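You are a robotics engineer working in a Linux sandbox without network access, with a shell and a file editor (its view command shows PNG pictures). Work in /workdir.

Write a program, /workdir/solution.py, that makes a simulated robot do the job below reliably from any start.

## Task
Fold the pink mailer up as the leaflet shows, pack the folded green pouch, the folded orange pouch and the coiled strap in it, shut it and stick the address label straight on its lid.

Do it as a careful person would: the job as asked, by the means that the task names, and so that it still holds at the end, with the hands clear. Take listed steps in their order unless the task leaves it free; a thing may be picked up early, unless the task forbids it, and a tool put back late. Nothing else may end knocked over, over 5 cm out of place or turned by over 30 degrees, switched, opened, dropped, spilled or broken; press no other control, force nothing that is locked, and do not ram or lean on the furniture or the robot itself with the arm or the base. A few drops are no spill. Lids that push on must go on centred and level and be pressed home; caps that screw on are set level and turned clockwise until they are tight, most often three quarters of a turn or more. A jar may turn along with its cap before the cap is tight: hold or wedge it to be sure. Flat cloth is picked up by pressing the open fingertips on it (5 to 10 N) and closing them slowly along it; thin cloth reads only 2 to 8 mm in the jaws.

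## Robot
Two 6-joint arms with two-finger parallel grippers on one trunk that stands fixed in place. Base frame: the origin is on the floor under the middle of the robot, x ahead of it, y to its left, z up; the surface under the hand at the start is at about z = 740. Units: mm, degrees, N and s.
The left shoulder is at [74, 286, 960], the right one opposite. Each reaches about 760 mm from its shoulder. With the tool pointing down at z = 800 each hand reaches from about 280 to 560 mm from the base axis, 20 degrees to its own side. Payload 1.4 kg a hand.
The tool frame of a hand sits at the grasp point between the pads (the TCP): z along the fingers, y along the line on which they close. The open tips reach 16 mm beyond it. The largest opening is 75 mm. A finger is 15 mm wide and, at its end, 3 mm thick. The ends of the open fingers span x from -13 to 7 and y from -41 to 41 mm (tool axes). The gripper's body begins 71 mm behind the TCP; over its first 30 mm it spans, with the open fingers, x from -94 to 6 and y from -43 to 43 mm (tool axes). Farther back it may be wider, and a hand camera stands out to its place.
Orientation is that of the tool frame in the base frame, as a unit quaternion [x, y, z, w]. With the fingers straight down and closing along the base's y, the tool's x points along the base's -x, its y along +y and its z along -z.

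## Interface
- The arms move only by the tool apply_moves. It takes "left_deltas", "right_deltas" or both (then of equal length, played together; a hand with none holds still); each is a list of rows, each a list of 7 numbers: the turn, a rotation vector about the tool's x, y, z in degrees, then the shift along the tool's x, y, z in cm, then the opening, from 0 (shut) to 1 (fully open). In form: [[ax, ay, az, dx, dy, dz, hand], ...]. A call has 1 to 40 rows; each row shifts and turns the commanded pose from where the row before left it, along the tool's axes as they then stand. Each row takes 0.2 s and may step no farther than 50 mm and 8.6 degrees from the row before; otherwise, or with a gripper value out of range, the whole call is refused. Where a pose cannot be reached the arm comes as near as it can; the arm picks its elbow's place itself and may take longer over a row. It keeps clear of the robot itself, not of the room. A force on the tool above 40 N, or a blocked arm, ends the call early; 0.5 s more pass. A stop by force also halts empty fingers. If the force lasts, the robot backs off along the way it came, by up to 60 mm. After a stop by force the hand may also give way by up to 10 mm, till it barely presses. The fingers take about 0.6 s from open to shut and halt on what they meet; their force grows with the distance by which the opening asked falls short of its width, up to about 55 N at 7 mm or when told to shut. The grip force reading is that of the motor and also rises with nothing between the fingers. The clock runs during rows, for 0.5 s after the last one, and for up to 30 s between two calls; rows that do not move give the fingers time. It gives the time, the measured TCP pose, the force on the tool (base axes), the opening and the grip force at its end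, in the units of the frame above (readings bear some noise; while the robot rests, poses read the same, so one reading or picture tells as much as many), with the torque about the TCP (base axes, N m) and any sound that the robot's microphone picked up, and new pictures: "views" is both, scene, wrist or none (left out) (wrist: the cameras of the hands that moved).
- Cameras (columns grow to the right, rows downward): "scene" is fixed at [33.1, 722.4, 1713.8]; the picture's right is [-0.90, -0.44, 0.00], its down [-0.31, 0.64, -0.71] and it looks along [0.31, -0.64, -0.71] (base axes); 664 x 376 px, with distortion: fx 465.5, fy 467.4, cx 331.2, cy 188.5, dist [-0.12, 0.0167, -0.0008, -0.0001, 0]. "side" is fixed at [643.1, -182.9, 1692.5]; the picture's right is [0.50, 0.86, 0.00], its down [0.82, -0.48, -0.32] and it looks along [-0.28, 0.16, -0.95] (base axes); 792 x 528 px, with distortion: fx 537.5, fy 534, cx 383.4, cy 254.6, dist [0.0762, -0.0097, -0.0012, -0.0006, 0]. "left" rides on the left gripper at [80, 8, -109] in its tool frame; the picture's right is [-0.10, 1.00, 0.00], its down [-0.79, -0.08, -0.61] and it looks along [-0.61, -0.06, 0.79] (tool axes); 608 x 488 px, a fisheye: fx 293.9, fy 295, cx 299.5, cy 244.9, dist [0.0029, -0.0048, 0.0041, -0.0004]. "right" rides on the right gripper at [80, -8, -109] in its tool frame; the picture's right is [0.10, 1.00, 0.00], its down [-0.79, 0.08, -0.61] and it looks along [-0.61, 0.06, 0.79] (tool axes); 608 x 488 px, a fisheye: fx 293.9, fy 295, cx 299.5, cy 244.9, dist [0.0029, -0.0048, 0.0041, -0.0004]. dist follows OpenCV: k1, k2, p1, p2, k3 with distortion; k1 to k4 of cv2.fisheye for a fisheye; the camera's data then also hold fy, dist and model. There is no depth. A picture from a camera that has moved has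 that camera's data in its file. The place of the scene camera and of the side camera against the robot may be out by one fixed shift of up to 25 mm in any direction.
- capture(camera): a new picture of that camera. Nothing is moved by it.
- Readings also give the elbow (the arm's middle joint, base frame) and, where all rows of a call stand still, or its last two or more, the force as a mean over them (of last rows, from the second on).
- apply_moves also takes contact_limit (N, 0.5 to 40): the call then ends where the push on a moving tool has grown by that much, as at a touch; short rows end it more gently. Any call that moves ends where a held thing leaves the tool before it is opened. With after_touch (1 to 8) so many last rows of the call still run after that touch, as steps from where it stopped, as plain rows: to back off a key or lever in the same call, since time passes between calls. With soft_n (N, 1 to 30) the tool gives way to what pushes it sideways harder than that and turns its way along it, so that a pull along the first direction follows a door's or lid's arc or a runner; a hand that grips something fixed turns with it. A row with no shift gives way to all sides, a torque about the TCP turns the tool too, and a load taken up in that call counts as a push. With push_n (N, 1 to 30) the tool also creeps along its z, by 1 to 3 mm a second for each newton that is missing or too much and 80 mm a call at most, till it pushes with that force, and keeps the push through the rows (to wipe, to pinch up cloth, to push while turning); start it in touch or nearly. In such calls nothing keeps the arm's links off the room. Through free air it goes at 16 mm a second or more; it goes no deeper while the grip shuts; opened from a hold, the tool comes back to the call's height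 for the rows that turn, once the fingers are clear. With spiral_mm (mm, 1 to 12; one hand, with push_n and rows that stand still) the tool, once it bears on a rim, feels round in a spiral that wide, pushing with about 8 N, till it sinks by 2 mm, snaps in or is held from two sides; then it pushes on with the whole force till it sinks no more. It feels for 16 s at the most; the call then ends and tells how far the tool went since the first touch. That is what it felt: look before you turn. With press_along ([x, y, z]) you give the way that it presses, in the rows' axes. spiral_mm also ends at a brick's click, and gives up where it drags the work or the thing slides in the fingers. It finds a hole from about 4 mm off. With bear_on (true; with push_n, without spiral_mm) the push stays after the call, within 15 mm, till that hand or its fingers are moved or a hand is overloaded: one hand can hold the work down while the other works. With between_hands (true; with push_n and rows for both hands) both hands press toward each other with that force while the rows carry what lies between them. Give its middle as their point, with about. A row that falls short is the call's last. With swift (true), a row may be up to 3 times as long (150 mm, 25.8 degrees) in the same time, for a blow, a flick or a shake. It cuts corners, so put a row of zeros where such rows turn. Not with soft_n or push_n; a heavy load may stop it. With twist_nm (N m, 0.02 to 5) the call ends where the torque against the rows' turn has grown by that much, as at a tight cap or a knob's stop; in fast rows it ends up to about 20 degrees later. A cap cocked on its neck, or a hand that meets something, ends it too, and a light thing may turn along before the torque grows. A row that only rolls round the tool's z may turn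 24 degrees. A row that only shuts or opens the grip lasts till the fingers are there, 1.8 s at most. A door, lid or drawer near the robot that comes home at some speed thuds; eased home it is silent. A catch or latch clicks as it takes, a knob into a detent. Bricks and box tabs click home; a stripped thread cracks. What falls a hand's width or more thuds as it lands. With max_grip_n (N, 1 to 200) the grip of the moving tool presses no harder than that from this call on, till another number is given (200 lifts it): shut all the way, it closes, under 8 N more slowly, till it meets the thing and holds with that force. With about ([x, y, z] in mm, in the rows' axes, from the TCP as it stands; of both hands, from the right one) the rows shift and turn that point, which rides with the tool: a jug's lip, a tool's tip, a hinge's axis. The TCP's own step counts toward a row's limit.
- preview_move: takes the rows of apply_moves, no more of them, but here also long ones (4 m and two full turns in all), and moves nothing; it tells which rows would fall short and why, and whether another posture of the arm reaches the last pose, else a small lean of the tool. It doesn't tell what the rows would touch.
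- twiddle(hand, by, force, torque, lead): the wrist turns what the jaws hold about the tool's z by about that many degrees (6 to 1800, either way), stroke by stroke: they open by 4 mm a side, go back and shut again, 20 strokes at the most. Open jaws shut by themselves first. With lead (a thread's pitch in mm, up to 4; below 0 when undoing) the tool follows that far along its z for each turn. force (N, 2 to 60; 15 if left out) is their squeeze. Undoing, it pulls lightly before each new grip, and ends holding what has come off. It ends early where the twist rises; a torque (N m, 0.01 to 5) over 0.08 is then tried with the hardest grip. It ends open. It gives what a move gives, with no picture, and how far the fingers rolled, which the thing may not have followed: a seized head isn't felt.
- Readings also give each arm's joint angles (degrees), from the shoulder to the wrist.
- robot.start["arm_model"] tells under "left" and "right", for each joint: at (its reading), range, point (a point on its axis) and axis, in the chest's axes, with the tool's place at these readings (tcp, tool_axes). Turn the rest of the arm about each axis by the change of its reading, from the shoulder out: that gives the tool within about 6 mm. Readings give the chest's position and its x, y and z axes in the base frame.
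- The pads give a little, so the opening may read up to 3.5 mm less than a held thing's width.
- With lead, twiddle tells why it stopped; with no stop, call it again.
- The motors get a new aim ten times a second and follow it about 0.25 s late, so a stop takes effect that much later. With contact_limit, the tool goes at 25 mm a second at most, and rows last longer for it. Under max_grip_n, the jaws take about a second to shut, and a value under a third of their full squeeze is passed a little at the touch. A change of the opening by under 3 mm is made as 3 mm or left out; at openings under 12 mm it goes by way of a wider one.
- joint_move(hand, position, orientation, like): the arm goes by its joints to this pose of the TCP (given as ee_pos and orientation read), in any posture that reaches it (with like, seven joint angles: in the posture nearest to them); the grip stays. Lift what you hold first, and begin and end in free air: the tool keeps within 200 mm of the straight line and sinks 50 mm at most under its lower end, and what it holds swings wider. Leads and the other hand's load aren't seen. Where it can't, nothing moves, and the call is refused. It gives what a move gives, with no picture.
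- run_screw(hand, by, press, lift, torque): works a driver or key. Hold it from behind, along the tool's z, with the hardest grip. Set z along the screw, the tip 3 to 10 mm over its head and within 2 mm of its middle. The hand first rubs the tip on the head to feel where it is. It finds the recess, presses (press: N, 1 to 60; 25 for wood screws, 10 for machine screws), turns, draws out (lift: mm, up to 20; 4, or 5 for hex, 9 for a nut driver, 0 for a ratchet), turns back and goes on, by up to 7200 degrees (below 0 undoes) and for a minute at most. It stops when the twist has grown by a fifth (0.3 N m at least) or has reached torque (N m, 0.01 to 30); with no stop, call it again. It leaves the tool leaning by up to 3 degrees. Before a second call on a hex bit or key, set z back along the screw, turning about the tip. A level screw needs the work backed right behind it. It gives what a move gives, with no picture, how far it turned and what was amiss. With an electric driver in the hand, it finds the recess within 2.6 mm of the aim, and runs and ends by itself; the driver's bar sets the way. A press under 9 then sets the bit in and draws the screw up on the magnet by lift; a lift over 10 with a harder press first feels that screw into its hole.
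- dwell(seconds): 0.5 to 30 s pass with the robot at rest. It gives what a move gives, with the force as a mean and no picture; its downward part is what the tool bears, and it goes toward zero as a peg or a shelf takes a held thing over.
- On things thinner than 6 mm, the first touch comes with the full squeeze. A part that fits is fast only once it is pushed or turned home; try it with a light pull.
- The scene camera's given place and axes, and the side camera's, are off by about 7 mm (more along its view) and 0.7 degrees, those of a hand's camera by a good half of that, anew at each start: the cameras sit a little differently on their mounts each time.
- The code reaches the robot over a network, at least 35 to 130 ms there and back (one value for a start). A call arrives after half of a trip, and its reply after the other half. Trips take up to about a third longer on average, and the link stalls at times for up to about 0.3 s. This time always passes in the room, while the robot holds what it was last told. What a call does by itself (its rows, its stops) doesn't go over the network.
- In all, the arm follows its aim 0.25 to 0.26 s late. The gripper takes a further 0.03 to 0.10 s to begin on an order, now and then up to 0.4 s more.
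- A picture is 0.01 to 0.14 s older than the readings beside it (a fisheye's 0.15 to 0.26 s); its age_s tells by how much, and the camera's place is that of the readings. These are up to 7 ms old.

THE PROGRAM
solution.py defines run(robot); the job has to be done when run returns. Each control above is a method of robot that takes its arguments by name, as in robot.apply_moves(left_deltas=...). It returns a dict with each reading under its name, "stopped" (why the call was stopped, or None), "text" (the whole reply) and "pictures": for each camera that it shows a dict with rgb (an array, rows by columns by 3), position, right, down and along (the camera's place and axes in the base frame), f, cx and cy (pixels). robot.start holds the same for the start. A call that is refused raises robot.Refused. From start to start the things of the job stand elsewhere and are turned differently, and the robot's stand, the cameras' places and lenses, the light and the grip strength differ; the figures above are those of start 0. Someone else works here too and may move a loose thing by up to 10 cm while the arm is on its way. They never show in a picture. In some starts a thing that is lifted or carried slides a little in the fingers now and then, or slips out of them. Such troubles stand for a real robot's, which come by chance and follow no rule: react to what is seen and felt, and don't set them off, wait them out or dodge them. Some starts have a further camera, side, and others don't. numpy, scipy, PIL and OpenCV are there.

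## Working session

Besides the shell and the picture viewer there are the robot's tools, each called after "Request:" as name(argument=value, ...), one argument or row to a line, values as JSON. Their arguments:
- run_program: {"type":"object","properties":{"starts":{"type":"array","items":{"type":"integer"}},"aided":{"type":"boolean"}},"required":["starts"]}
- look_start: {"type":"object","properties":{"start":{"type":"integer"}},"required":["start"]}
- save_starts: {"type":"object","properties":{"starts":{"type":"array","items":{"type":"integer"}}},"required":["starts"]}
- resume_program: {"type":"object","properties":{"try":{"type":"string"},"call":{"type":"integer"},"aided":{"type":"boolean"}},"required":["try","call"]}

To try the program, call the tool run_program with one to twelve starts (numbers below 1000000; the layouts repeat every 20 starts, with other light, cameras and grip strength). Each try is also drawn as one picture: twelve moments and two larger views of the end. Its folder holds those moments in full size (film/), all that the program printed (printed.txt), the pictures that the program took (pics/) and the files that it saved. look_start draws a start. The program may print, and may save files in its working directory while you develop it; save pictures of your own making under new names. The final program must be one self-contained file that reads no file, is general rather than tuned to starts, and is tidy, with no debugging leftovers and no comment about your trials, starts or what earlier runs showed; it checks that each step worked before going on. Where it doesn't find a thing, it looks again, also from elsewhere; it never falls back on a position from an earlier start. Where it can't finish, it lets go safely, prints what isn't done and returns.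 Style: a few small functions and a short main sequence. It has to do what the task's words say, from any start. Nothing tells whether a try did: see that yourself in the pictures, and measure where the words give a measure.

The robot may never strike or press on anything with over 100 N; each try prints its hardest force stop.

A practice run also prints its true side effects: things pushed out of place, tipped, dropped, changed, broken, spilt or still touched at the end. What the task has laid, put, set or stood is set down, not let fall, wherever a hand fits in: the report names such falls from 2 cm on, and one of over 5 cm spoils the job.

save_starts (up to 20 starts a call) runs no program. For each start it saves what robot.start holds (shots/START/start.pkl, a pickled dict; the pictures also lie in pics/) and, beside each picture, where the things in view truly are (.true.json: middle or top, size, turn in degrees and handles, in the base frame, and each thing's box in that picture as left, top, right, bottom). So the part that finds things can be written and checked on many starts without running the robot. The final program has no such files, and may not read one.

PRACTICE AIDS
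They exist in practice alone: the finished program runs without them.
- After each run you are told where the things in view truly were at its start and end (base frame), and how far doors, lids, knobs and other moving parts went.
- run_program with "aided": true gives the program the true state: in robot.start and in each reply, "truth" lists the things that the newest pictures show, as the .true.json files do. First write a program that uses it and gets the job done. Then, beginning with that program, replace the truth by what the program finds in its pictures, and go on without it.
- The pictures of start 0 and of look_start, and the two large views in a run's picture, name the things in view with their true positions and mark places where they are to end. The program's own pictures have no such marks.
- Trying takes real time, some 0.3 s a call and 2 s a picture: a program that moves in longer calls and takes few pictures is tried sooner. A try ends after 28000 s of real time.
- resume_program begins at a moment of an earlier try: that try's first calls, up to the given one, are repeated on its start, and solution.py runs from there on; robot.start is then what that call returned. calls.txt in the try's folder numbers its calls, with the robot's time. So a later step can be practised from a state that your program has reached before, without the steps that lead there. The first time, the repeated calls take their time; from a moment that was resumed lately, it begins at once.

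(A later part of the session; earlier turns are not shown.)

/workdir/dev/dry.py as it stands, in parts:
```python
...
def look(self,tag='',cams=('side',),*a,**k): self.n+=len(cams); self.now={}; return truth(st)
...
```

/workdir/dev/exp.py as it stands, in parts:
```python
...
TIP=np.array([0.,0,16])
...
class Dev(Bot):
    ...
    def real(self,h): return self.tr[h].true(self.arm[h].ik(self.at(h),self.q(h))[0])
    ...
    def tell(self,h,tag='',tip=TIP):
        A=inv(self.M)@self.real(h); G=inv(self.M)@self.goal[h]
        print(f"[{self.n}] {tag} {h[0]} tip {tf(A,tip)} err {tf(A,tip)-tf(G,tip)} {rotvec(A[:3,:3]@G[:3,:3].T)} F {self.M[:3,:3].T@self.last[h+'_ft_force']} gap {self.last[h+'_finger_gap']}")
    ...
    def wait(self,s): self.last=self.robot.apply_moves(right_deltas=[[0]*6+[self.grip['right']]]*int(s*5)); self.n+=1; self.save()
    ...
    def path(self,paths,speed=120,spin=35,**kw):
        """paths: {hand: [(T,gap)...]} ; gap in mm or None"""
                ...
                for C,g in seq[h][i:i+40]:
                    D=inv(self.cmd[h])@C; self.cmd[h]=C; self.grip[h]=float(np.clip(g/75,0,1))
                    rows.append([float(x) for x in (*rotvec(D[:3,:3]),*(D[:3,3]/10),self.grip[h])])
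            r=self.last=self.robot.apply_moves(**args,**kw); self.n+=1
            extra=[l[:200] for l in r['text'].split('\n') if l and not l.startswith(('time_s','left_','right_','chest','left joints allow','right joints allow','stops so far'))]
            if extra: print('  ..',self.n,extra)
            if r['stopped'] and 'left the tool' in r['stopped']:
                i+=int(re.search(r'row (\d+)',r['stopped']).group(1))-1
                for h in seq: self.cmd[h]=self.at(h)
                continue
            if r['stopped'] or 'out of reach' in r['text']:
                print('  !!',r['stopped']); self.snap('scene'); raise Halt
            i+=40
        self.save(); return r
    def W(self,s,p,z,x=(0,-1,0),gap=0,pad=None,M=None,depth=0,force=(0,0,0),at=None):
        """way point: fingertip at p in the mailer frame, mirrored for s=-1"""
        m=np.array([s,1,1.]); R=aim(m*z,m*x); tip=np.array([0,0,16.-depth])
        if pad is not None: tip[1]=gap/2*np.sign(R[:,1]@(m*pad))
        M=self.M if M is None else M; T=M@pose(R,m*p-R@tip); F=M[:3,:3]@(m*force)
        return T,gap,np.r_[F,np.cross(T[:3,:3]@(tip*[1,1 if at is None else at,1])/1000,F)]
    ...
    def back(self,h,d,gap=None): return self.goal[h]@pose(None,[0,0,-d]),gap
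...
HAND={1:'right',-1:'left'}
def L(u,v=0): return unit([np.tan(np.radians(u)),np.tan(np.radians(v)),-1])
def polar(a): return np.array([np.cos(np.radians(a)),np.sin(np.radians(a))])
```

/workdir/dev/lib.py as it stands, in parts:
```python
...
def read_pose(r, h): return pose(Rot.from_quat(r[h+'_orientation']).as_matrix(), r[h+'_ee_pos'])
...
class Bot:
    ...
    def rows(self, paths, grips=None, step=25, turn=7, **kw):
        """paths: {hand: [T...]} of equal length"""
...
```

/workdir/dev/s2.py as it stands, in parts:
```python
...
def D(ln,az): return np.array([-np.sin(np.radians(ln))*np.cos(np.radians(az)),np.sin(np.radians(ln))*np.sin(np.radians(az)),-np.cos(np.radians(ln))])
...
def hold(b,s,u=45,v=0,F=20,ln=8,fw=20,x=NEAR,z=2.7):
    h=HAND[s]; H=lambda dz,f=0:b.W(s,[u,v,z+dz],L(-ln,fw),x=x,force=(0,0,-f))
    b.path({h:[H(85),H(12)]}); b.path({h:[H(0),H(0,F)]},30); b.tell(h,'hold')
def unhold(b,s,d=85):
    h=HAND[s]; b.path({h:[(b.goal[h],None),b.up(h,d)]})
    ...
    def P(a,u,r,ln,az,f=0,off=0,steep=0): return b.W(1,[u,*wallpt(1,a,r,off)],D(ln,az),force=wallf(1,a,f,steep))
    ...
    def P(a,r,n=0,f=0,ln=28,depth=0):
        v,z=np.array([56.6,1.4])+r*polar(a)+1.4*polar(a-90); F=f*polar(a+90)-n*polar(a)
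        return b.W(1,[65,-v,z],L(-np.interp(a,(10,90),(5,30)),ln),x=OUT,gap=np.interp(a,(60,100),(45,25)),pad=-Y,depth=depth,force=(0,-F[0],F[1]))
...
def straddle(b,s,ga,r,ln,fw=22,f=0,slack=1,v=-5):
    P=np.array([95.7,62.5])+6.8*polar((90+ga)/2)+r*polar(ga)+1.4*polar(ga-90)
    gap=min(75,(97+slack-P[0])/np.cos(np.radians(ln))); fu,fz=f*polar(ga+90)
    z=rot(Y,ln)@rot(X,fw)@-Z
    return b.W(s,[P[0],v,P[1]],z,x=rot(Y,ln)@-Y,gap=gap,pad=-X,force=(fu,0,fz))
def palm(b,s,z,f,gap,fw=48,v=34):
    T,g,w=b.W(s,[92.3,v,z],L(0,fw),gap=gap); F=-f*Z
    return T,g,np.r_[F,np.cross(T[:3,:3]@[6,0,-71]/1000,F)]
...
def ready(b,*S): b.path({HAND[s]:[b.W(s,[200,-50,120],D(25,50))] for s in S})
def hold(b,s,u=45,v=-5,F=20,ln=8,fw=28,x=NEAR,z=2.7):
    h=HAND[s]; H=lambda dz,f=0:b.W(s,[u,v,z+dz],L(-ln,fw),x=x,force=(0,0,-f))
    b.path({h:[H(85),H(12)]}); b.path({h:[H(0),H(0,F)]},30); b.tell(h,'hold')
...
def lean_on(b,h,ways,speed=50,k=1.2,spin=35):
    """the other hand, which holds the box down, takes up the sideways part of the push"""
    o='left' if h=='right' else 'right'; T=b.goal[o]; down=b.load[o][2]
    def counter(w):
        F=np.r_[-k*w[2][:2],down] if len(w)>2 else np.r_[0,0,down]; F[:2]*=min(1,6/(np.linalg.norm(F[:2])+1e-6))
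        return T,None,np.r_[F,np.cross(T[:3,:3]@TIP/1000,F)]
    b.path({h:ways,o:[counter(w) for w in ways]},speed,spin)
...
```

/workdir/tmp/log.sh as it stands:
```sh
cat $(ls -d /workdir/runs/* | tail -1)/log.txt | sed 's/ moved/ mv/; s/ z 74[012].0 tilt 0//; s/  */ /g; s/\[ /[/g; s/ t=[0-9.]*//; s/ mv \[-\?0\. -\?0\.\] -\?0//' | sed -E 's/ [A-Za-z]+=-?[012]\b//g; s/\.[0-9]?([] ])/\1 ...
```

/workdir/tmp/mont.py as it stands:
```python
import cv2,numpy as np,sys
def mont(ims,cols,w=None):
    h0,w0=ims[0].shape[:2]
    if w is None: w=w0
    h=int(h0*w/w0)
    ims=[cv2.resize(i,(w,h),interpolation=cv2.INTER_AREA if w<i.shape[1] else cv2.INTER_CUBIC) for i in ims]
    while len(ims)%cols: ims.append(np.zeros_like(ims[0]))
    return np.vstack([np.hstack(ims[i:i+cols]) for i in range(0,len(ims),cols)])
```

View /workdir/tmp/o.png

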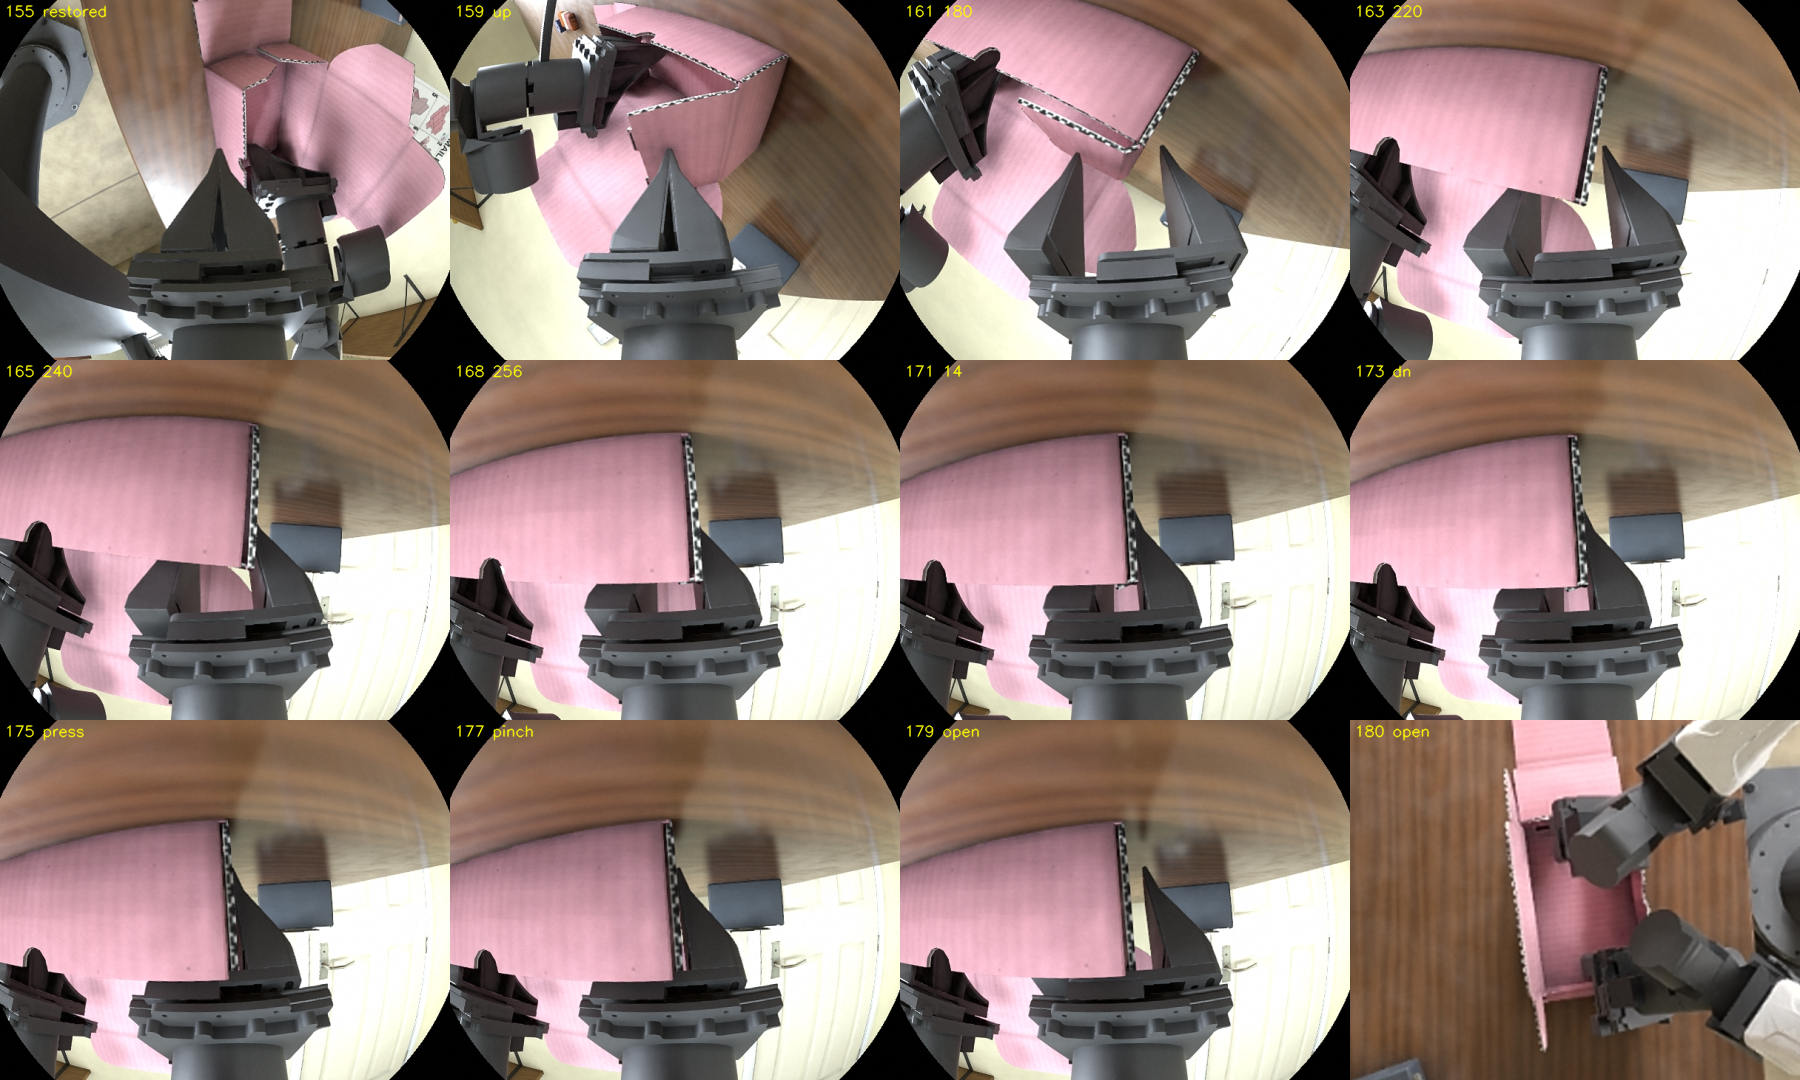

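```bash
cd /workdir && cat > tmp/st.py <<'EOF'
import sys,glob; sys.path.insert(0,'/workdir/dev')
from exp import *
S=pickle.load(open(sorted(glob.glob('/workdir/runs/*'+sys.argv[1]+'*'))[-1]+'/states.pkl','rb')); h=sys.argv[2]; last=None
for n in sorted(S):
    if int(sys.argv[3])<=n<=int(sys.argv[4]):
        cmd,grip,goal,M,r=S[n]
        if r['time_s']!=last: print(n,tf(inv(M),tf(read_pose(r,h),TIP)),M[:3,:3].T@r[h+'_ft_force'],r[h+'_finger_gap'],r[h+'_grasp_force'])
        last=r['time_s']
print([k for k in r if not k.startswith(('left','right'))])
EOF
python tmp/st.py 058 right 155 180; grep -i -c click runs/058_start1/*.txt; ls runs/058_start1
```

```text
155 [ 37.3 -10.1   6.7] [-0.  -0.4 21.8] 0.0 34.5
156 [ 37.3 -10.1   6.7] [ 0.4 -0.  21.9] 0.0 35.1
157 [ 37.4 -10.1   6.7] [ 0.7 -0.3 22.3] 0.0 34.5
158 [ 37.4 -10.    6.7] [-0.6  0.2 22.4] 0.0 34.6
160 [43.4 -6.1  6.8] [-0.1  0.1 20.1] 0.0 34.4
162 [43.4 -6.   6.8] [ 0.  -0.6 21.9] 0.0 34.7
164 [43.3 -6.1  6.8] [ 0.2  0.7 21.4] 0.0 34.7
167 [41.1  3.2 15.1] [ 0.4 -0.2 -0.2] 0.0 35.1
170 [41.2  5.  15.9] [-0.5  0.1  0.3] 0.0 34.4
172 [41.4  5.1 16. ] [-0.1 -0.1  0. ] 0.0 35.1
174 [41.2  5.  15.9] [ 0.6 -0.2  0.3] 0.0 34.5
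176 [41.1  5.9 16.5] [ 0.2 -0.2 -0.3] 0.0 35.0
178 [41.   5.8 16.6] [-0.1 -0.4 -0.3] 0.0 34.2
['stopped', 'time_s', 'chest position', 'chest axes', 'truth', 'load']
runs/058_start1/calls.txt:0
runs/058_start1/log.txt:0
runs/058_start1/printed.txt:0
calls.txt
film
film.png
log.txt
pics
printed.txt
snap_0149_left.pkl
snap_0153_left.pkl
snap_0155_left.pkl
snap_0159_left.pkl
snap_0161_left.pkl
snap_0163_left.pkl
snap_0165_left.pkl
snap_0168_left.pkl
snap_0171_left.pkl
snap_0173_left.pkl
snap_0175_left.pkl
snap_0177_left.pkl
snap_0179_left.pkl
snap_0180_side.pkl
solution.py
states.pkl
```

```bash
cd /workdir && python - <<'EOF'
s=open('dev/exp.py').read()
s=s.replace("""                for h in seq: self.cmd[h]=self.at(h)
                continue""","""                was=dict(self.cmd); self.cmd={h:self.at(h) for h in HANDS}; self.rows({h:[seq[h][max(i-1,0)][0] if h in seq else was[h]] for h in HANDS},{h:seq[h][i][1]/75 for h in seq},step=40)
                continue""")
open('dev/exp.py','w').write(s)
EOF
cat >> dev/s2.py <<'EOF'
def seat(b,s,v=0,F=20,u=91):
    h=HAND[s]; H=lambda z,f=0:b.W(s,[u,v,z],L(-5,20),x=NEAR,gap=0,force=(0,0,-f))
    b.path({h:[H(120),H(75)]}); b.path({h:[H(64),H(64,5)]},20); b.tell(h); b.look('5',(h,)); b.path({h:[H(63.5,F)]},20); b.tell(h); b.wait(2); b.look('seat',(h,))
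    b.path({h:[H(64),H(110)]}); b.look('rest',(h,),True)
EOF
cat > solution.py <<'EOF'
import sys; sys.path.insert(0,'/workdir/dev')
from s2 import *
@safe
def run(robot):
    b=Dev(robot,('058_start1',180)); A=b.ang; A.update(back=88,front=85,Lbear=90,Rbear=86,Lfear=90,Rfear=86,Lout=90,Ltop=75,Linn=104)
    b.cmd['right']=b.at('right'); b.goal['right']=b.real('right'); b.load['right']=np.zeros(6)
    b.path({'left':[b.back('left',70),]}); unhold(b,1); ready(b,1); b.look('clear',('right',),True)
    seat(b,-1)
EOF
python dev/dry.py 1 2>&1 | cut -c1-200
```

```text
   HIT 185 rows 7 l:tuck/fin-1-4@6 l:Lwing/fin-1-1@6 l:lid/fin-1-4@6
   HIT 186 rows 5 l:Lwing/fin+1-5@4 l:lid/fin-1-5@4 l:tuck/fin-1-2@1
   HIT 188 rows 5 l:Lwing/fin+1-5@1 l:lid/fin-1-5@1 l:tuck/body+0@1
   HIT 191 rows 9 l:Lwing/fin+1-5@1 l:lid/fin-1-5@1 l:tuck/fin-1-4@7
dry done 192
```

Request:
resume_program(
  try="058_start1",
  call=180,
  aided=true,
)

```text
start 1: the program ran to its end; ended at 372 s after 12 calls; force stops 0; side effects: none; picture: runs/059_start1/film.png
truly, at the start (base frame, mm): pink mailer middle [390.0, 30.0, 741.0], turned -79.0 degrees; folded green pouch middle [590.0, -368.0, 749.0], turned -75.0 degrees; pink mailer inside top [394.0, 31.0, 743.0], turned -79.0 degrees; folded orange pouch middle [447.0, -394.0, 749.0], turned 95.0 degrees; coiled strap middle [584.0, -140.0, 749.0], turned -96.0 degrees; address label middle [617.0, 230.0, 815.0], turned -74.0 degrees; pink mailer left inner wall middle [353.0, 220.0, 741.0], turned to 0.0 degrees (shut 90.0, open 0.0); pink mailer left wall top middle [359.0, 188.0, 741.0], turned to 0.0 degrees (shut 90.0, open 0.0); pink mailer left outer wall middle [366.0, 154.0, 741.0], turned to -0.0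 degrees (shut 90.0, open 0.0); pink mailer left front ear middle [283.0, 129.0, 741.0], turned to -0.0 degrees (shut 90.0, open 0.0); pink mailer left back ear middle [452.0, 162.0, 741.0], turned to 0.0 degrees (shut 90.0, open 0.0); pink mailer left lid wing middle [539.0, 168.0, 741.0], turned to 0.0 degrees (shut 90.0, open 0.0)
truly, at the end (base frame, mm): pink mailer middle [436.0, 14.0, 741.0], turned -86.0 degrees; folded green pouch middle [590.0, -368.0, 749.0], turned -75.0 degrees; pink mailer inside top [440.0, 14.0, 743.0], turned -86.0 degrees; folded orange pouch middle [447.0, -394.0, 749.0], turned 95.0 degrees; coiled strap middle [484.0, -491.0, 749.0], turned -134.0 degrees; address label middle [617.0, 230.0, 815.0], turned -74.0 degrees; pink mailer left wall top middle [429.0, 106.0, 803.0], turned to 88.3 degrees (shut 90.0, open 0.0); pink mailer left lid wing middle [489.0, 125.0, 858.0], turned to 1.0 degrees (shut 90.0, open 0.0); pink mailer left inner wall middle [429.0, 102.0, 773.0], turned to 91.0 degrees (shut 90.0, open 0.0); pink mailer left outer wall middle [429.0, 110.0, 772.0], turned to 89.5 degrees (shut 90.0, open 0.0); pink mailer left front ear middle [397.0, 104.0, 771.0], turned to 89.5 degrees (shut 90.0, open 0.0); pink mailer left back ear middle [462.0, 108.0, 772.0], turned to 89.5 degrees (shut 90.0, open 0.0); pink mailer lid middle [497.0, 18.0, 857.0], turned to -0.4 degrees (shut 90.0, open 0.0); pink mailer front wall middle [378.0, 10.0, 772.0], turned to 88.1 degrees (shut 90.0, open 0.0); pink mailer tuck flap middle [501.0, 18.0, 939.0], turned to 0.5 degrees (shut 90.0, open 0.0); pink mailer back wall middle [493.0, 18.0, 772.0], turned to 87.7 degrees (shut 90.0, open 0.0)
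truly, parts that move: pink mailer left inner wall turns from 90 (shut) to 0 (open) degrees: 0 at the start, 0 to 107.4 on the way, 91 at the end; pink mailer left wall top turns from 90 (shut) to 0 (open) degrees: 0 at the start, 0 to 98.1 on the way, 88.3 at the end; pink mailer left outer wall turns from 90 (shut) to 0 (open) degrees: -0 at the start, -0 to 90.4 on the way, 89.5 at the end; pink mailer left front ear turns from 90 (shut) to 0 (open) degrees: -0 at the start, -0 to 90.1 on the way, 89.5 at the end; pink mailer left back ear turns from 90 (shut) to 0 (open) degrees: 0 at the start, 0 to 90 on the way, 89.5 at the end; pink mailer left lid wing turns from 90 (shut) to 0 (open) degrees: 0 at the start, 0 to 4.5 on the way, 1 at the end; pink mailer right front ear turns from 90 (shut) to 0 (open) degrees: 85 at the start, 84.6 to 85 on the way, 84.6 at the end; pink mailer right back ear turns from 90 (shut) to 0 (open) degrees: 86.5 at the start, 86.1 to 86.5 on the way, 86.1 at the end
```

```bash
cd /workdir && sh tmp/log.sh; python tmp/show.py last all 155-999 4 450
```

```text
[184] clear mv [-0 26] -2 | bwall=87 fwall=83 Lbear=90 Lfear=90 Linn=104 Lout=90 Ltop=75 Rfear=85 Rinn=5
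[186] l tip [-93 0 66 ] err [-2 0 2 ] [0 0 0] F [-0 -0 8] gap 0.0
[187] 5 | bwall=87 fwall=83 Lbear=90 Lfear=90 Linn=99 Lout=90 Ltop=80 Rinn=5
 . 188 ['heard: click, click']
[188] l tip [-93 -3 62] err [-2 -3 -1] [-0 0 0] F [-1 -0 24] gap 0.0
[190] seat | bwall=88 fwall=88 Lbear=90 Lfear=90 Linn=91 Lout=90 Ltop=90 Rinn=5
[192] rest mv [0 1 ] 0 | bwall=88 fwall=88 Lbear=90 Lfear=90 Linn=91 Lout=90 Ltop=88
/workdir/runs/059_start1 4
```

View /workdir/tmp/o.png

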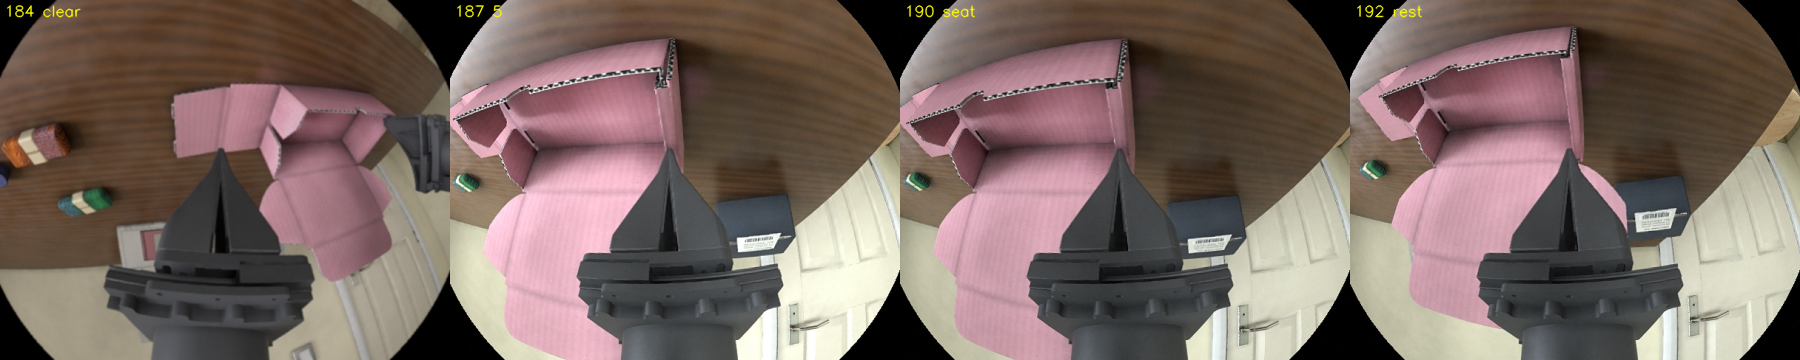

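```bash
cd /workdir; cat >> dev/s2.py <<'EOF'
def raise_(b,s,v=22):
    h=HAND[s]; O=np.array([95.7,1.4])
    def C(al,ga,r,ln,f=0,gap=0,az=30):
        u,z=O+61.1*polar(al)+6.8*polar((al+ga)/2)+r*polar(ga)+3*polar(ga-90); fu,fz=f*polar(ga+90)
        return b.W(s,[u,v,z],D(ln,az),force=(fu,0,fz),gap=gap)
    S=lambda u,z,ln=55:b.W(s,[u,v,z],D(ln,15))
    b.path({h:[S(250,70,45),S(245,12)]}); b.path({h:[S(240,3),S(205,3)]},40)
    b.path({h:[C(al,al+25,38,56,1.2,az=15+al/3) for al in range(0,51,10)]+[C(al,al+28,40,56,2,az=15+al/3.5) for al in range(60,91,10)]},60); b.tell(h); b.look('up',(h,))
def roll(b,s,v=28):
    h=HAND[s]; S=lambda *a,**k:straddle(b,s,*a,v=v,**k); P=lambda *a,**k:palm(b,s,*a,v=v+2,**k)
    raise_(b,s,v)
    lean_on(b,h,[S(120,40,50,34,2),S(140,40,48,37,2.5),S(160,40,42,40,2.5),S(180,38,33,43,2.5)],40,1,25); b.tell(h); b.look('180',(h,))
    lean_on(b,h,[S(*a,f=2.5 if a[0]<230 else 1.5) for a in((200,40,25,45),(220,42,15,48),(240,42,7,48))],30,0,20); b.tell(h); b.look('240',(h,))
    b.path({h:[S(256,44,2,48),P(20,0,13)]},20); b.tell(h); b.look('13',(h,))
    b.path({h:[P(16,0,0)]*5},max_grip_n=15); b.tell(h); b.look('pinch',(h,))
    b.path({h:[P(12,5,0),P(10,20,0)]},15); b.tell(h); b.look('press',(h,))
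    b.path({h:[P(10,0,14),P(14,0,30)]},max_grip_n=200); b.look('open',(h,)); b.path({h:[b.back(h,70)]})
EOF
cat > solution.py <<'EOF'
import sys; sys.path.insert(0,'/workdir/dev')
from s2 import *
@safe
def run(robot):
    b=Dev(robot,('059_start1',192)); A=b.ang; A.update(back=88,front=88,Lbear=90,Rbear=86,Lfear=90,Rfear=86,Lout=90,Ltop=90,Linn=90)
    hold(b,-1,15,-3,fw=30,ln=10)
    roll(b,1); b.look('end',('right',),True)
EOF
python dev/dry.py 1 2>&1 | cut -c1-200
```

```text
   HIT 193 rows 8 l:tuck/body+9@1
   HIT 194 rows 9 l:front/body+6@1
   HIT 196 rows 7 r:table/body+10@1
   HIT 199 rows 10 l:front/body+6@1
   HIT 201 rows 8 l:front/body+6@1
   HIT 203 rows 4 r:Rfear/body+7@1
   HIT 205 rows 5 r:Rfear/fin-1-5@1 r:Rbear/fin-1-5@1
   HIT 207 rows 7 r:Rfear/fin-1-5@1 r:Rbear/fin-1-5@1 r:table/cam+10@6
   HIT 209 rows 8 r:Rfear/fin-1-3@1 r:Rbear/fin-1-3@1 r:table/cam+10@1
dry done 212
```

Request:
resume_program(
  try="059_start1",
  call=192,
  aided=true,
)

```text
start 1: the program ran to its end; ended at 401 s after 20 calls; force stops 0; side effects: post box is still touched; post box right side is still touched; post box right inner is still touched; picture: runs/060_start1/film.png
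truly, at the start (base frame, mm): pink mailer middle [390.0, 30.0, 741.0], turned -79.0 degrees; folded green pouch middle [590.0, -368.0, 749.0], turned -75.0 degrees; pink mailer inside top [394.0, 31.0, 743.0], turned -79.0 degrees; folded orange pouch middle [447.0, -394.0, 749.0], turned 95.0 degrees; coiled strap middle [584.0, -140.0, 749.0], turned -96.0 degrees; address label middle [617.0, 230.0, 815.0], turned -74.0 degrees; pink mailer left inner wall middle [353.0, 220.0, 741.0], turned to 0.0 degrees (shut 90.0, open 0.0); pink mailer left wall top middle [359.0, 188.0, 741.0], turned to 0.0 degrees (shut 90.0, open 0.0); pink mailer left outer wall middle [366.0, 154.0, 741.0], turned to -0.0 degrees (shut 90.0, open 0.0); pink mailer left front ear middle [283.0, 129.0, 741.0], turned to -0.0 degrees (shut 90.0, open 0.0); pink mailer left back ear middle [452.0, 162.0, 741.0], turned to 0.0 degrees (shut 90.0, open 0.0); pink mailer left lid wing middle [539.0, 168.0, 741.0], turned to 0.0 degrees (shut 90.0, open 0.0)
truly, at the end (base frame, mm): pink mailer middle [436.0, 14.0, 741.0], turned -86.0 degrees; folded green pouch middle [590.0, -368.0, 749.0], turned -75.0 degrees; pink mailer inside top [440.0, 14.0, 743.0], turned -86.0 degrees; folded orange pouch middle [447.0, -394.0, 749.0], turned 95.0 degrees; coiled strap middle [484.0, -491.0, 749.0], turned -134.0 degrees; address label middle [617.0, 230.0, 815.0], turned -74.0 degrees; pink mailer right wall top middle [444.0, -89.0, 803.0], turned to 68.3 degrees (shut 90.0, open 0.0); pink mailer right inner wall middle [442.0, -58.0, 795.0], turned to 51.0 degrees (shut 90.0, open 0.0); pink mailer right front ear middle [411.0, -81.0, 771.0], turned to 88.5 degrees (shut 90.0, open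 0.0); pink mailer front wall middle [379.0, 10.0, 772.0], turned to 88.2 degrees (shut 90.0, open 0.0); pink mailer right outer wall middle [444.0, -87.0, 772.0], turned to 80.2 degrees (shut 90.0, open 0.0); pink mailer left inner wall middle [430.0, 102.0, 773.0], turned to 91.0 degrees (shut 90.0, open 0.0); pink mailer back wall middle [494.0, 18.0, 772.0], turned to 88.0 degrees (shut 90.0, open 0.0); pink mailer right back ear middle [476.0, -77.0, 772.0], turned to 88.5 degrees (shut 90.0, open 0.0); pink mailer left front ear middle [397.0, 104.0, 771.0], turned to 89.5 degrees (shut 90.0, open 0.0); pink mailer left outer wall middle [429.0, 110.0, 772.0], turned to 89.5 degrees (shut 90.0, open 0.0)
truly, parts that move: pink mailer left inner wall turns from 90 (shut) to 0 (open) degrees: 0 at the start, 0 to 104.2 on the way, 91 at the end; pink mailer left wall top turns from 90 (shut) to 0 (open) degrees: 0 at the start, 0 to 89.5 on the way, 88.3 at the end; pink mailer left outer wall turns from 90 (shut) to 0 (open) degrees: -0 at the start, -0 to 90.4 on the way, 89.5 at the end; pink mailer left front ear turns from 90 (shut) to 0 (open) degrees: -0 at the start, -0 to 90 on the way, 89.5 at the end; pink mailer left back ear turns from 90 (shut) to 0 (open) degrees: 0 at the start, 0 to 0 on the way, 0 at the end; pink mailer left lid wing turns from 90 (shut) to 0 (open) degrees: 0 at the start, 0 to 1.3 on the way, 1 at the end; pink mailer right front ear turns from 90 (shut) to 0 (open) degrees: 84.6 at the start, 84.6 to 90 on the way, 88.5 at the end; pink mailer front wall turns from 90 (shut) to 0 (open) degrees: 82.9 at the start, 82.9 to 88.2 on the way, 88.2 at the end
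```

```bash
cd /workdir && sh tmp/log.sh
```

```text
[194] hold l tip [-21 -9 0] err [-6 -6 -2] [-1 1 -0] F [-1 -1 24] gap 0.0
[197] r tip [78 21 99] err [0 -6 -6] [-1 -0 0] F [2 2 -0] gap 0.0
[198] up | bwall=88 fwall=88 Lfear=90 Linn=91 Lout=90 Rbear=90 Rinn=18 Rout=90 Rtop=11
[199] r tip [77 24 50 ] err [2 -3 -4 ] [-1 0 -0] F [1 -0 2] gap 53.6
[200] 180 | bwall=88 fwall=88 Lfear=90 Linn=91 Rbear=90 Rfear=90 Rinn=22 Rout=90 Rtop=71
[201] r tip [83 29 31 ] err [1 1 4] [0 0 -0] F [-0 -1 3] gap 31.4
[202] 240 | bwall=88 fwall=88 Lfear=90 Linn=91 Lout=90 Rbear=89 Rfear=89 Rinn=48 Rout=89 Rtop=98
[203] r tip [86 28 29] err [-5 -1 9] [0 2 -0] F [5 -6 7] gap 19.2
[204] 13 | bwall=88 fwall=88 Lfear=90 Linn=91 Lout=90 Rbear=89 Rfear=89 Rinn=67 Rout=89 Rtop=95
[205] r tip [87 29 29] err [-4 -0 13] [0 2 -0] F [3 -6 8] gap 19.6
[206] pinch | bwall=88 fwall=88 Lfear=90 Linn=91 Lout=90 Rbear=89 Rfear=89 Rinn=68 Rout=89 Rtop=94
[207] r tip [87 23 18] err [-4 -6 8] [0 0 0] F [3 -12 29] gap 20.0
[208] press | bwall=88 fwall=88 Lfear=90 Linn=91 Lout=90 Rbear=90 Rfear=90 Rinn=71 Rout=90 Rtop=91
[210] open mv [0 1 ] 0 | bwall=88 fwall=88 Lfear=90 Linn=91 Lout=90 Rbear=89 Rfear=89 Rinn=69 Rout=88 Rtop=84
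[212] end | bwall=88 fwall=88 Lfear=90 Linn=91 Lout=90 Rbear=88 Rfear=88 Rinn=51 Rout=80 Rtop=68
```

```bash
cd /workdir && python tmp/st.py 060 right 199 210;  python tmp/st.py 058 left 162 178; python tmp/show.py last all 202,204,208,212 4 480
```

```text
199 [72.  25.  61.6] [ 1.2 -0.2  2.5] 53.6 0.3
201 [76.  27.6 43.2] [-0.9 -1.9  3.7] 31.4 0.6
203 [79.  27.  41.5] [ 5.1 -6.8  7.6] 19.2 50.0
205 [79.6 27.5 41.4] [ 3.4 -6.7  8.3] 19.6 16.9
207 [79.2 21.7 30.3] [  3.1 -12.5  29.2] 20.0 18.5
209 [76.8 32.1 40.1] [-0.4 -0.9  1.9] 30.3 0.7
['stopped', 'time_s', 'chest position', 'chest axes', 'truth', 'load']
162 [-86.1  33.9  22.1] [ 2.   1.3 -0.1] 42.9 0.3
164 [-82.4  36.4  20.8] [ 1.  -1.5  1.9] 31.1 0.5
167 [-96.4  39.   15.2] [0.6 0.  1.3] 21.5 0.9
170 [-94.4  40.9  15.6] [-1.  -1.3  2.8] 12.9 6.8
172 [-96.1  41.7  14. ] [-0.2 -4.  11.2] 13.3 7.8
174 [-100.3   38.1    0.7] [ 0.2 -0.8 18.6] 12.6 4.0
176 [-100.7   38.4    1.2] [ 1.   0.4 19. ] 8.5 50.0
178 [-99.   36.7   2.9] [ 0.7  0.1 -1.7] 30.0 0.1
['stopped', 'time_s', 'chest position', 'chest axes', 'truth', 'load']
/workdir/runs/060_start1 4
```

View /workdir/tmp/o.png

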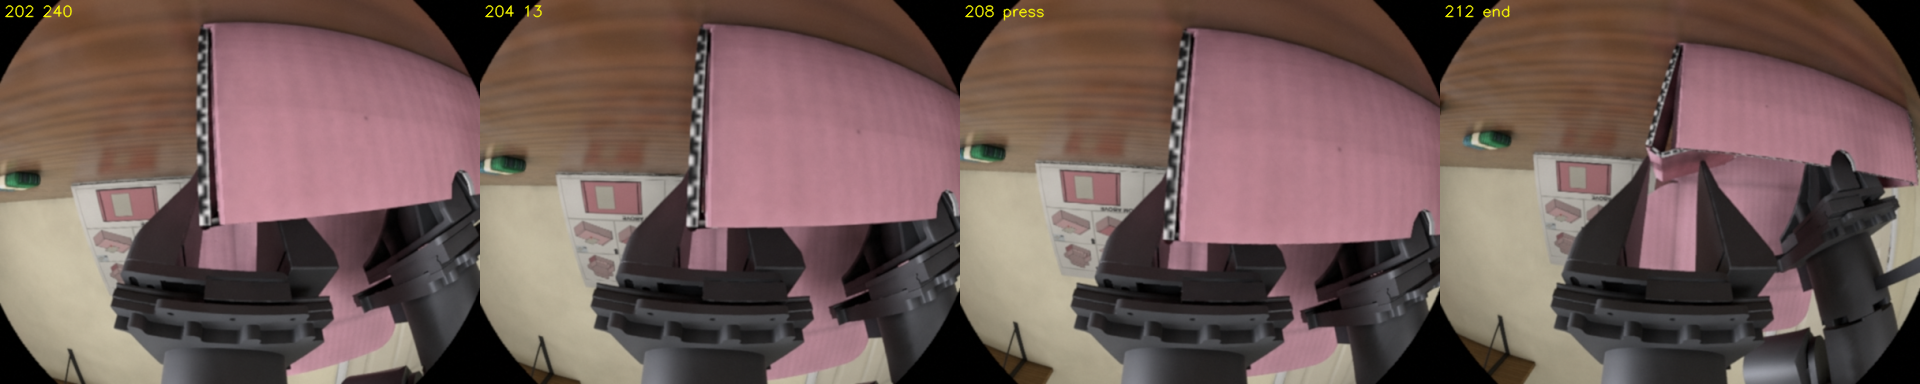

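```bash
cd /workdir && cat >> dev/s2.py <<'EOF'
def jaws(b,s,z,gap,f=0,v=30,fw=47,ln=0):
    T,g,w=b.W(s,[97.5-max(gap,9)/2,v,z],L(-ln,fw),gap=gap); F=-f*Z
    return T,g,np.r_[F,np.cross(T[:3,:3]@[6,0,-71]/1000,F)]
def roll_in(b,s,v=28):
    h=HAND[s]; S=lambda *a,**k:straddle(b,s,*a,v=v,**k); P=lambda *a,**k:jaws(b,s,*a,**k)
    lean_on(b,h,[S(*a,f=2.5) for a in((200,41,24,45),(220,45,12,47),(236,48,3,47))]+[P(17,36,1)],30,0,20); b.tell(h); b.look('240',(h,))
    b.path({h:[P(17,26),P(19,18),P(20,10),P(20,0)]+[P(20,0)]*3},20); b.tell(h); b.look('pinch',(h,))
    if b.last[h+'_finger_gap']>11: raise Halt
    b.path({h:[P(19,11),P(15,11,3),P(11,11,20)]},15); b.tell(h); b.look('press',(h,))
    b.path({h:[P(12,14),P(16,30)]}); b.look('open',(h,)); b.path({h:[b.back(h,70)]})
EOF
cat > solution.py <<'EOF'
import sys; sys.path.insert(0,'/workdir/dev')
from s2 import *
@safe
def run(robot):
    b=Dev(robot,('060_start1',200)); A=b.ang; A.update(back=88,front=88,Lbear=90,Rbear=86,Lfear=90,Rfear=86,Lout=90,Ltop=90,Linn=90)
    roll_in(b,1); b.look('end',('right',),True)
EOF
python dev/dry.py 1 2>&1 | cut -c1-200
```

```text
   HIT 201 rows 12 l:front/body+6@1 r:Rfear/fin-1+0@11 r:Rbear/fin-1+0@11 ARMS/body|body+11@11
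   HIT 203 rows 10 r:Rfear/fin-1-2@7 r:Rbear/fin-1-4@7
   HIT 205 rows 9 r:Rfear/fin-1+0@1 r:Rbear/fin-1+0@1
   HIT 207 rows 8 r:Rfear/fin-1+0@1 r:Rbear/fin-1+0@1
dry done 210
```

Request:
resume_program(
  try="060_start1",
  call=200,
  aided=true,
)

```text
start 1: the program ran to its end; ended at 393 s after 4 calls; force stops 1, the hardest at 40 N; side effects: post box is still touched; post box right side is still touched; post box right inner is still touched; picture: runs/061_start1/film.png
truly, at the start (base frame, mm): pink mailer middle [390.0, 30.0, 741.0], turned -79.0 degrees; folded green pouch middle [590.0, -368.0, 749.0], turned -75.0 degrees; pink mailer inside top [394.0, 31.0, 743.0], turned -79.0 degrees; folded orange pouch middle [447.0, -394.0, 749.0], turned 95.0 degrees; coiled strap middle [584.0, -140.0, 749.0], turned -96.0 degrees; address label middle [617.0, 230.0, 815.0], turned -74.0 degrees; pink mailer left inner wall middle [353.0, 220.0, 741.0], turned to 0.0 degrees (shut 90.0, open 0.0); pink mailer left wall top middle [359.0, 188.0, 741.0], turned to 0.0 degrees (shut 90.0, open 0.0); pink mailer left outer wall middle [366.0, 154.0, 741.0], turned to -0.0 degrees (shut 90.0, open 0.0); pink mailer left front ear middle [283.0, 129.0, 741.0], turned to -0.0 degrees (shut 90.0, open 0.0); pink mailer left back ear middle [452.0, 162.0, 741.0], turned to 0.0 degrees (shut 90.0, open 0.0); pink mailer left lid wing middle [539.0, 168.0, 741.0], turned to 0.0 degrees (shut 90.0, open 0.0)
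truly, at the end (base frame, mm): pink mailer middle [437.0, 17.0, 742.0], turned -86.0 degrees; folded green pouch middle [590.0, -368.0, 749.0], turned -75.0 degrees; pink mailer inside top [441.0, 17.0, 743.0], turned -86.0 degrees; folded orange pouch middle [447.0, -394.0, 749.0], turned 95.0 degrees; coiled strap middle [484.0, -491.0, 749.0], turned -134.0 degrees; address label middle [617.0, 230.0, 815.0], turned -74.0 degrees; pink mailer right back ear middle [476.0, -73.0, 772.0], turned to 89.4 degrees (shut 90.0, open 0.0); pink mailer right inner wall middle [443.0, -68.0, 775.0], turned to 98.1 degrees (shut 90.0, open 0.0); pink mailer right outer wall middle [444.0, -79.0, 773.0], turned to 89.3 degrees (shut 90.0, open 0.0); pink mailer right wall top middle [443.0, -76.0, 804.0], turned to 73.9 degrees (shut 90.0, open 0.0); pink mailer front wall middle [380.0, 13.0, 772.0], turned to 88.2 degrees (shut 90.0, open 0.0); pink mailer right front ear middle [411.0, -78.0, 772.0], turned to 89.5 degrees (shut 90.0, open 0.0); pink mailer back wall middle [495.0, 21.0, 772.0], turned to 88.0 degrees (shut 90.0, open 0.0); pink mailer left inner wall middle [431.0, 106.0, 773.0], turned to 91.0 degrees (shut 90.0, open 0.0); pink mailer left front ear middle [399.0, 107.0, 771.0], turned to 89.5 degrees (shut 90.0, open 0.0); pink mailer left outer wall middle [431.0, 113.0, 772.0], turned to 89.5 degrees (shut 90.0, open 0.0)
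truly, parts that move: pink mailer left inner wall turns from 90 (shut) to 0 (open) degrees: 0 at the start, 0 to 91 on the way, 91 at the end; pink mailer left wall top turns from 90 (shut) to 0 (open) degrees: 0 at the start, 0 to 88.3 on the way, 88.3 at the end; pink mailer left outer wall turns from 90 (shut) to 0 (open) degrees: -0 at the start, -0 to 89.5 on the way, 89.5 at the end; pink mailer left front ear turns from 90 (shut) to 0 (open) degrees: -0 at the start, -0 to 89.5 on the way, 89.5 at the end; pink mailer left back ear turns from 90 (shut) to 0 (open) degrees: 0 at the start, 0 to 89.5 on the way, 89.5 at the end; pink mailer left lid wing turns from 90 (shut) to 0 (open) degrees: 0 at the start, 0 to 1 on the way, 1 at the end; pink mailer lid turns from 90 (shut) to 0 (open) degrees: -0.4 at the start, -0.4 to -0.4 on the way, -0.4 at the end; pink mailer front wall turns from 90 (shut) to 0 (open) degrees: 88.1 at the start, 88.1 to 88.2 on the way, 88.2 at the end
```

```bash
cd /workdir && sh tmp/log.sh; python tmp/st.py last right 199 230 2>/dev/null || python tmp/st.py 061 right 199 230
```

```text
[201] r tip [77 30 20] err [-2 0 3] [0 1 0] F [2 -2 2] gap 36.3
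[202] 240 | bwall=88 fwall=88 Lfear=90 Linn=91 Lout=90 Rbear=90 Rfear=90 Rinn=50 Rout=90 Rtop=99
 . 203 ['stopped in row 5 (left hand): the force on the tool passed its limit at 40 N (the readings are from after the stop); the commanded pose is now the measured one']
 !! stopped in row 5 (left hand): the force on the tool passed its limit at 40 N (the readings are from after the stop); the commanded pose is now the measured one
199 [72.  25.  61.6] [ 1.2 -0.2  2.5] 53.6 0.3
201 [69.  28.7 32. ] [ 2.3 -2.3  2.7] 36.3 0.8
['stopped', 'time_s', 'chest position', 'chest axes', 'truth', 'load']
```

```bash
cd /workdir && cat >> dev/s2.py <<'EOF'
def ease(b,s,F):
    h=HAND[s]; T=b.goal[h]; F=-F*Z; b.path({h:[(T,None,np.r_[F,np.cross(T[:3,:3]@TIP/1000,F)])]})
def roll_in(b,s,v=28):
    h=HAND[s]; S=lambda *a,**k:straddle(b,s,*a,v=v,**k); P=lambda *a,**k:jaws(b,s,*a,**k)
    lean_on(b,h,[S(*a,f=2.5) for a in((200,41,24,45),(220,45,12,47),(236,48,3,47))]+[P(17,36,1)],30,0,20); b.tell(h); b.look('240',(h,)); ease(b,-s,8)
    b.path({h:[P(17,g) for g in(32,28,24,20,17,14,10)]+[P(18,0)]*3},20); b.tell(h); b.look('pinch',(h,))
    if b.last[h+'_finger_gap']>11: raise Halt
    b.path({h:[P(17,11),P(15,11,3),P(11,11,20)]},15); b.tell(h); b.look('press',(h,))
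    b.path({h:[P(12,14),P(16,30)]}); b.look('open',(h,)); b.path({h:[b.back(h,70)]})
EOF
```

```text
(no output)
```

Request:
resume_program(
  try="060_start1",
  call=200,
  aided=true,
)

```text
start 1: the program ran to its end; ended at 402 s after 11 calls; force stops 0; side effects: post box is still touched; picture: runs/062_start1/film.png
truly, at the start (base frame, mm): pink mailer middle [390.0, 30.0, 741.0], turned -79.0 degrees; folded green pouch middle [590.0, -368.0, 749.0], turned -75.0 degrees; pink mailer inside top [394.0, 31.0, 743.0], turned -79.0 degrees; folded orange pouch middle [447.0, -394.0, 749.0], turned 95.0 degrees; coiled strap middle [584.0, -140.0, 749.0], turned -96.0 degrees; address label middle [617.0, 230.0, 815.0], turned -74.0 degrees; pink mailer left inner wall middle [353.0, 220.0, 741.0], turned to 0.0 degrees (shut 90.0, open 0.0); pink mailer left wall top middle [359.0, 188.0, 741.0], turned to 0.0 degrees (shut 90.0, open 0.0); pink mailer left outer wall middle [366.0, 154.0, 741.0], turned to -0.0 degrees (shut 90.0, open 0.0); pink mailer left front ear middle [283.0, 129.0, 741.0], turned to -0.0 degrees (shut 90.0, open 0.0); pink mailer left back ear middle [452.0, 162.0, 741.0], turned to 0.0 degrees (shut 90.0, open 0.0); pink mailer left lid wing middle [539.0, 168.0, 741.0], turned to 0.0 degrees (shut 90.0, open 0.0)
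truly, at the end (base frame, mm): pink mailer middle [437.0, 15.0, 741.0], turned -86.0 degrees; folded green pouch middle [590.0, -368.0, 749.0], turned -75.0 degrees; folded orange pouch middle [447.0, -394.0, 749.0], turned 95.0 degrees; coiled strap middle [484.0, -491.0, 749.0], turned -134.0 degrees; address label middle [617.0, 230.0, 815.0], turned -74.0 degrees; pink mailer right wall top middle [444.0, -78.0, 803.0], turned to 90.2 degrees (shut 90.0, open 0.0); pink mailer right front ear middle [412.0, -80.0, 771.0], turned to 89.5 degrees (shut 90.0, open 0.0); pink mailer front wall middle [380.0, 11.0, 772.0], turned to 89.3 degrees (shut 90.0, open 0.0); pink mailer right inner wall middle [443.0, -74.0, 773.0], turned to 89.2 degrees (shut 90.0, open 0.0); pink mailer right outer wall middle [444.0, -81.0, 772.0], turned to 89.5 degrees (shut 90.0, open 0.0); pink mailer left inner wall middle [431.0, 104.0, 773.0], turned to 91.1 degrees (shut 90.0, open 0.0); pink mailer back wall middle [494.0, 19.0, 772.0], turned to 89.2 degrees (shut 90.0, open 0.0); pink mailer right back ear middle [475.0, -75.0, 771.0], turned to 89.5 degrees (shut 90.0, open 0.0); pink mailer left outer wall middle [430.0, 111.0, 772.0], turned to 89.5 degrees (shut 90.0, open 0.0); pink mailer left wall top middle [430.0, 107.0, 803.0], turned to 88.2 degrees (shut 90.0, open 0.0); pink mailer right lid wing middle [503.0, -88.0, 858.0], turned to 0.1 degrees (shut 90.0, open 0.0)
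truly, parts that move: pink mailer left inner wall turns from 90 (shut) to 0 (open) degrees: 0 at the start, 0 to 91.1 on the way, 91.1 at the end; pink mailer left wall top turns from 90 (shut) to 0 (open) degrees: 0 at the start, 0 to 88.3 on the way, 88.2 at the end; pink mailer left outer wall turns from 90 (shut) to 0 (open) degrees: -0 at the start, -0 to 89.5 on the way, 89.5 at the end; pink mailer left front ear turns from 90 (shut) to 0 (open) degrees: -0 at the start, -0 to -0 on the way, -0 at the end; pink mailer left back ear turns from 90 (shut) to 0 (open) degrees: 0 at the start, 0 to 0 on the way, 0 at the end; pink mailer left lid wing turns from 90 (shut) to 0 (open) degrees: 0 at the start, 0 to 0 on the way, 0 at the end; pink mailer right wall top turns from 90 (shut) to 0 (open) degrees: 70.7 at the start, 70.1 to 98.8 on the way, 90.2 at the end; pink mailer right inner wall turns from 90 (shut) to 0 (open) degrees: 22.2 at the start, 22.2 to 110 on the way, 89.2 at the end
```

```bash
cd /workdir && sh tmp/log.sh; python tmp/st.py 062 right 199 230
```

```text
[201] r tip [77 30 20] err [-2 0 3] [0 1 0] F [2 -2 3] gap 36.3
[202] 240 | bwall=88 fwall=88 Linn=91 Lout=90 Ltop=88 Rbear=90 Rfear=90 Rinn=50 Rout=90 Rtop=99
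[204] r tip [91 33 21] err [-2 3 3] [0 -0 -0] F [-0 1 0] gap 8.5
[205] pinch mv [-0 1] 0 | bwall=87 fwall=87 Linn=91 Lout=90 Ltop=88 Rbear=90 Rfear=90 Rinn=110 Rout=90 Rtop=70
 . 206 ['heard: click, click']
[206] r tip [92 20 6] err [0 -9 -4] [-1 -0 0] F [0 -1 22] gap 10.4
[207] press mv [-0 1] 0 | bwall=89 fwall=89 Linn=91 Lout=90 Ltop=88 Rbear=90 Rfear=90 Rinn=90 Rout=90 Rtop=90
[209] open mv [-0 1] 0 | bwall=89 fwall=89 Linn=91 Lout=90 Ltop=88 Rbear=90 Rfear=90 Rinn=89 Rout=90 Rtop=90
[211] end mv [-0 1] 0 | bwall=89 fwall=89 Linn=91 Lout=90 Ltop=88 Rbear=90 Rfear=90 Rinn=89 Rout=90 Rtop=90
199 [72.  25.  61.6] [ 1.2 -0.2  2.5] 53.6 0.3
201 [69.  28.8 32.1] [ 2.1 -2.1  3.1] 36.3 0.8
203 [69.  28.9 32.4] [ 1.6 -2.   1.8] 36.3 0.4
204 [83.  31.5 33.3] [-0.2  1.4  0.6] 8.5 41.8
206 [83.9 18.9 17.3] [ 0.2 -1.9 22.8] 10.4 0.1
208 [75.7 28.1 29.5] [ 0.2 -0.2  0.9] 29.6 0.1
210 [ 73.6 -21.5  73.1] [-1.9  3.  -0.2] 29.6 0.1
['stopped', 'time_s', 'chest position', 'chest axes', 'truth', 'load']
```

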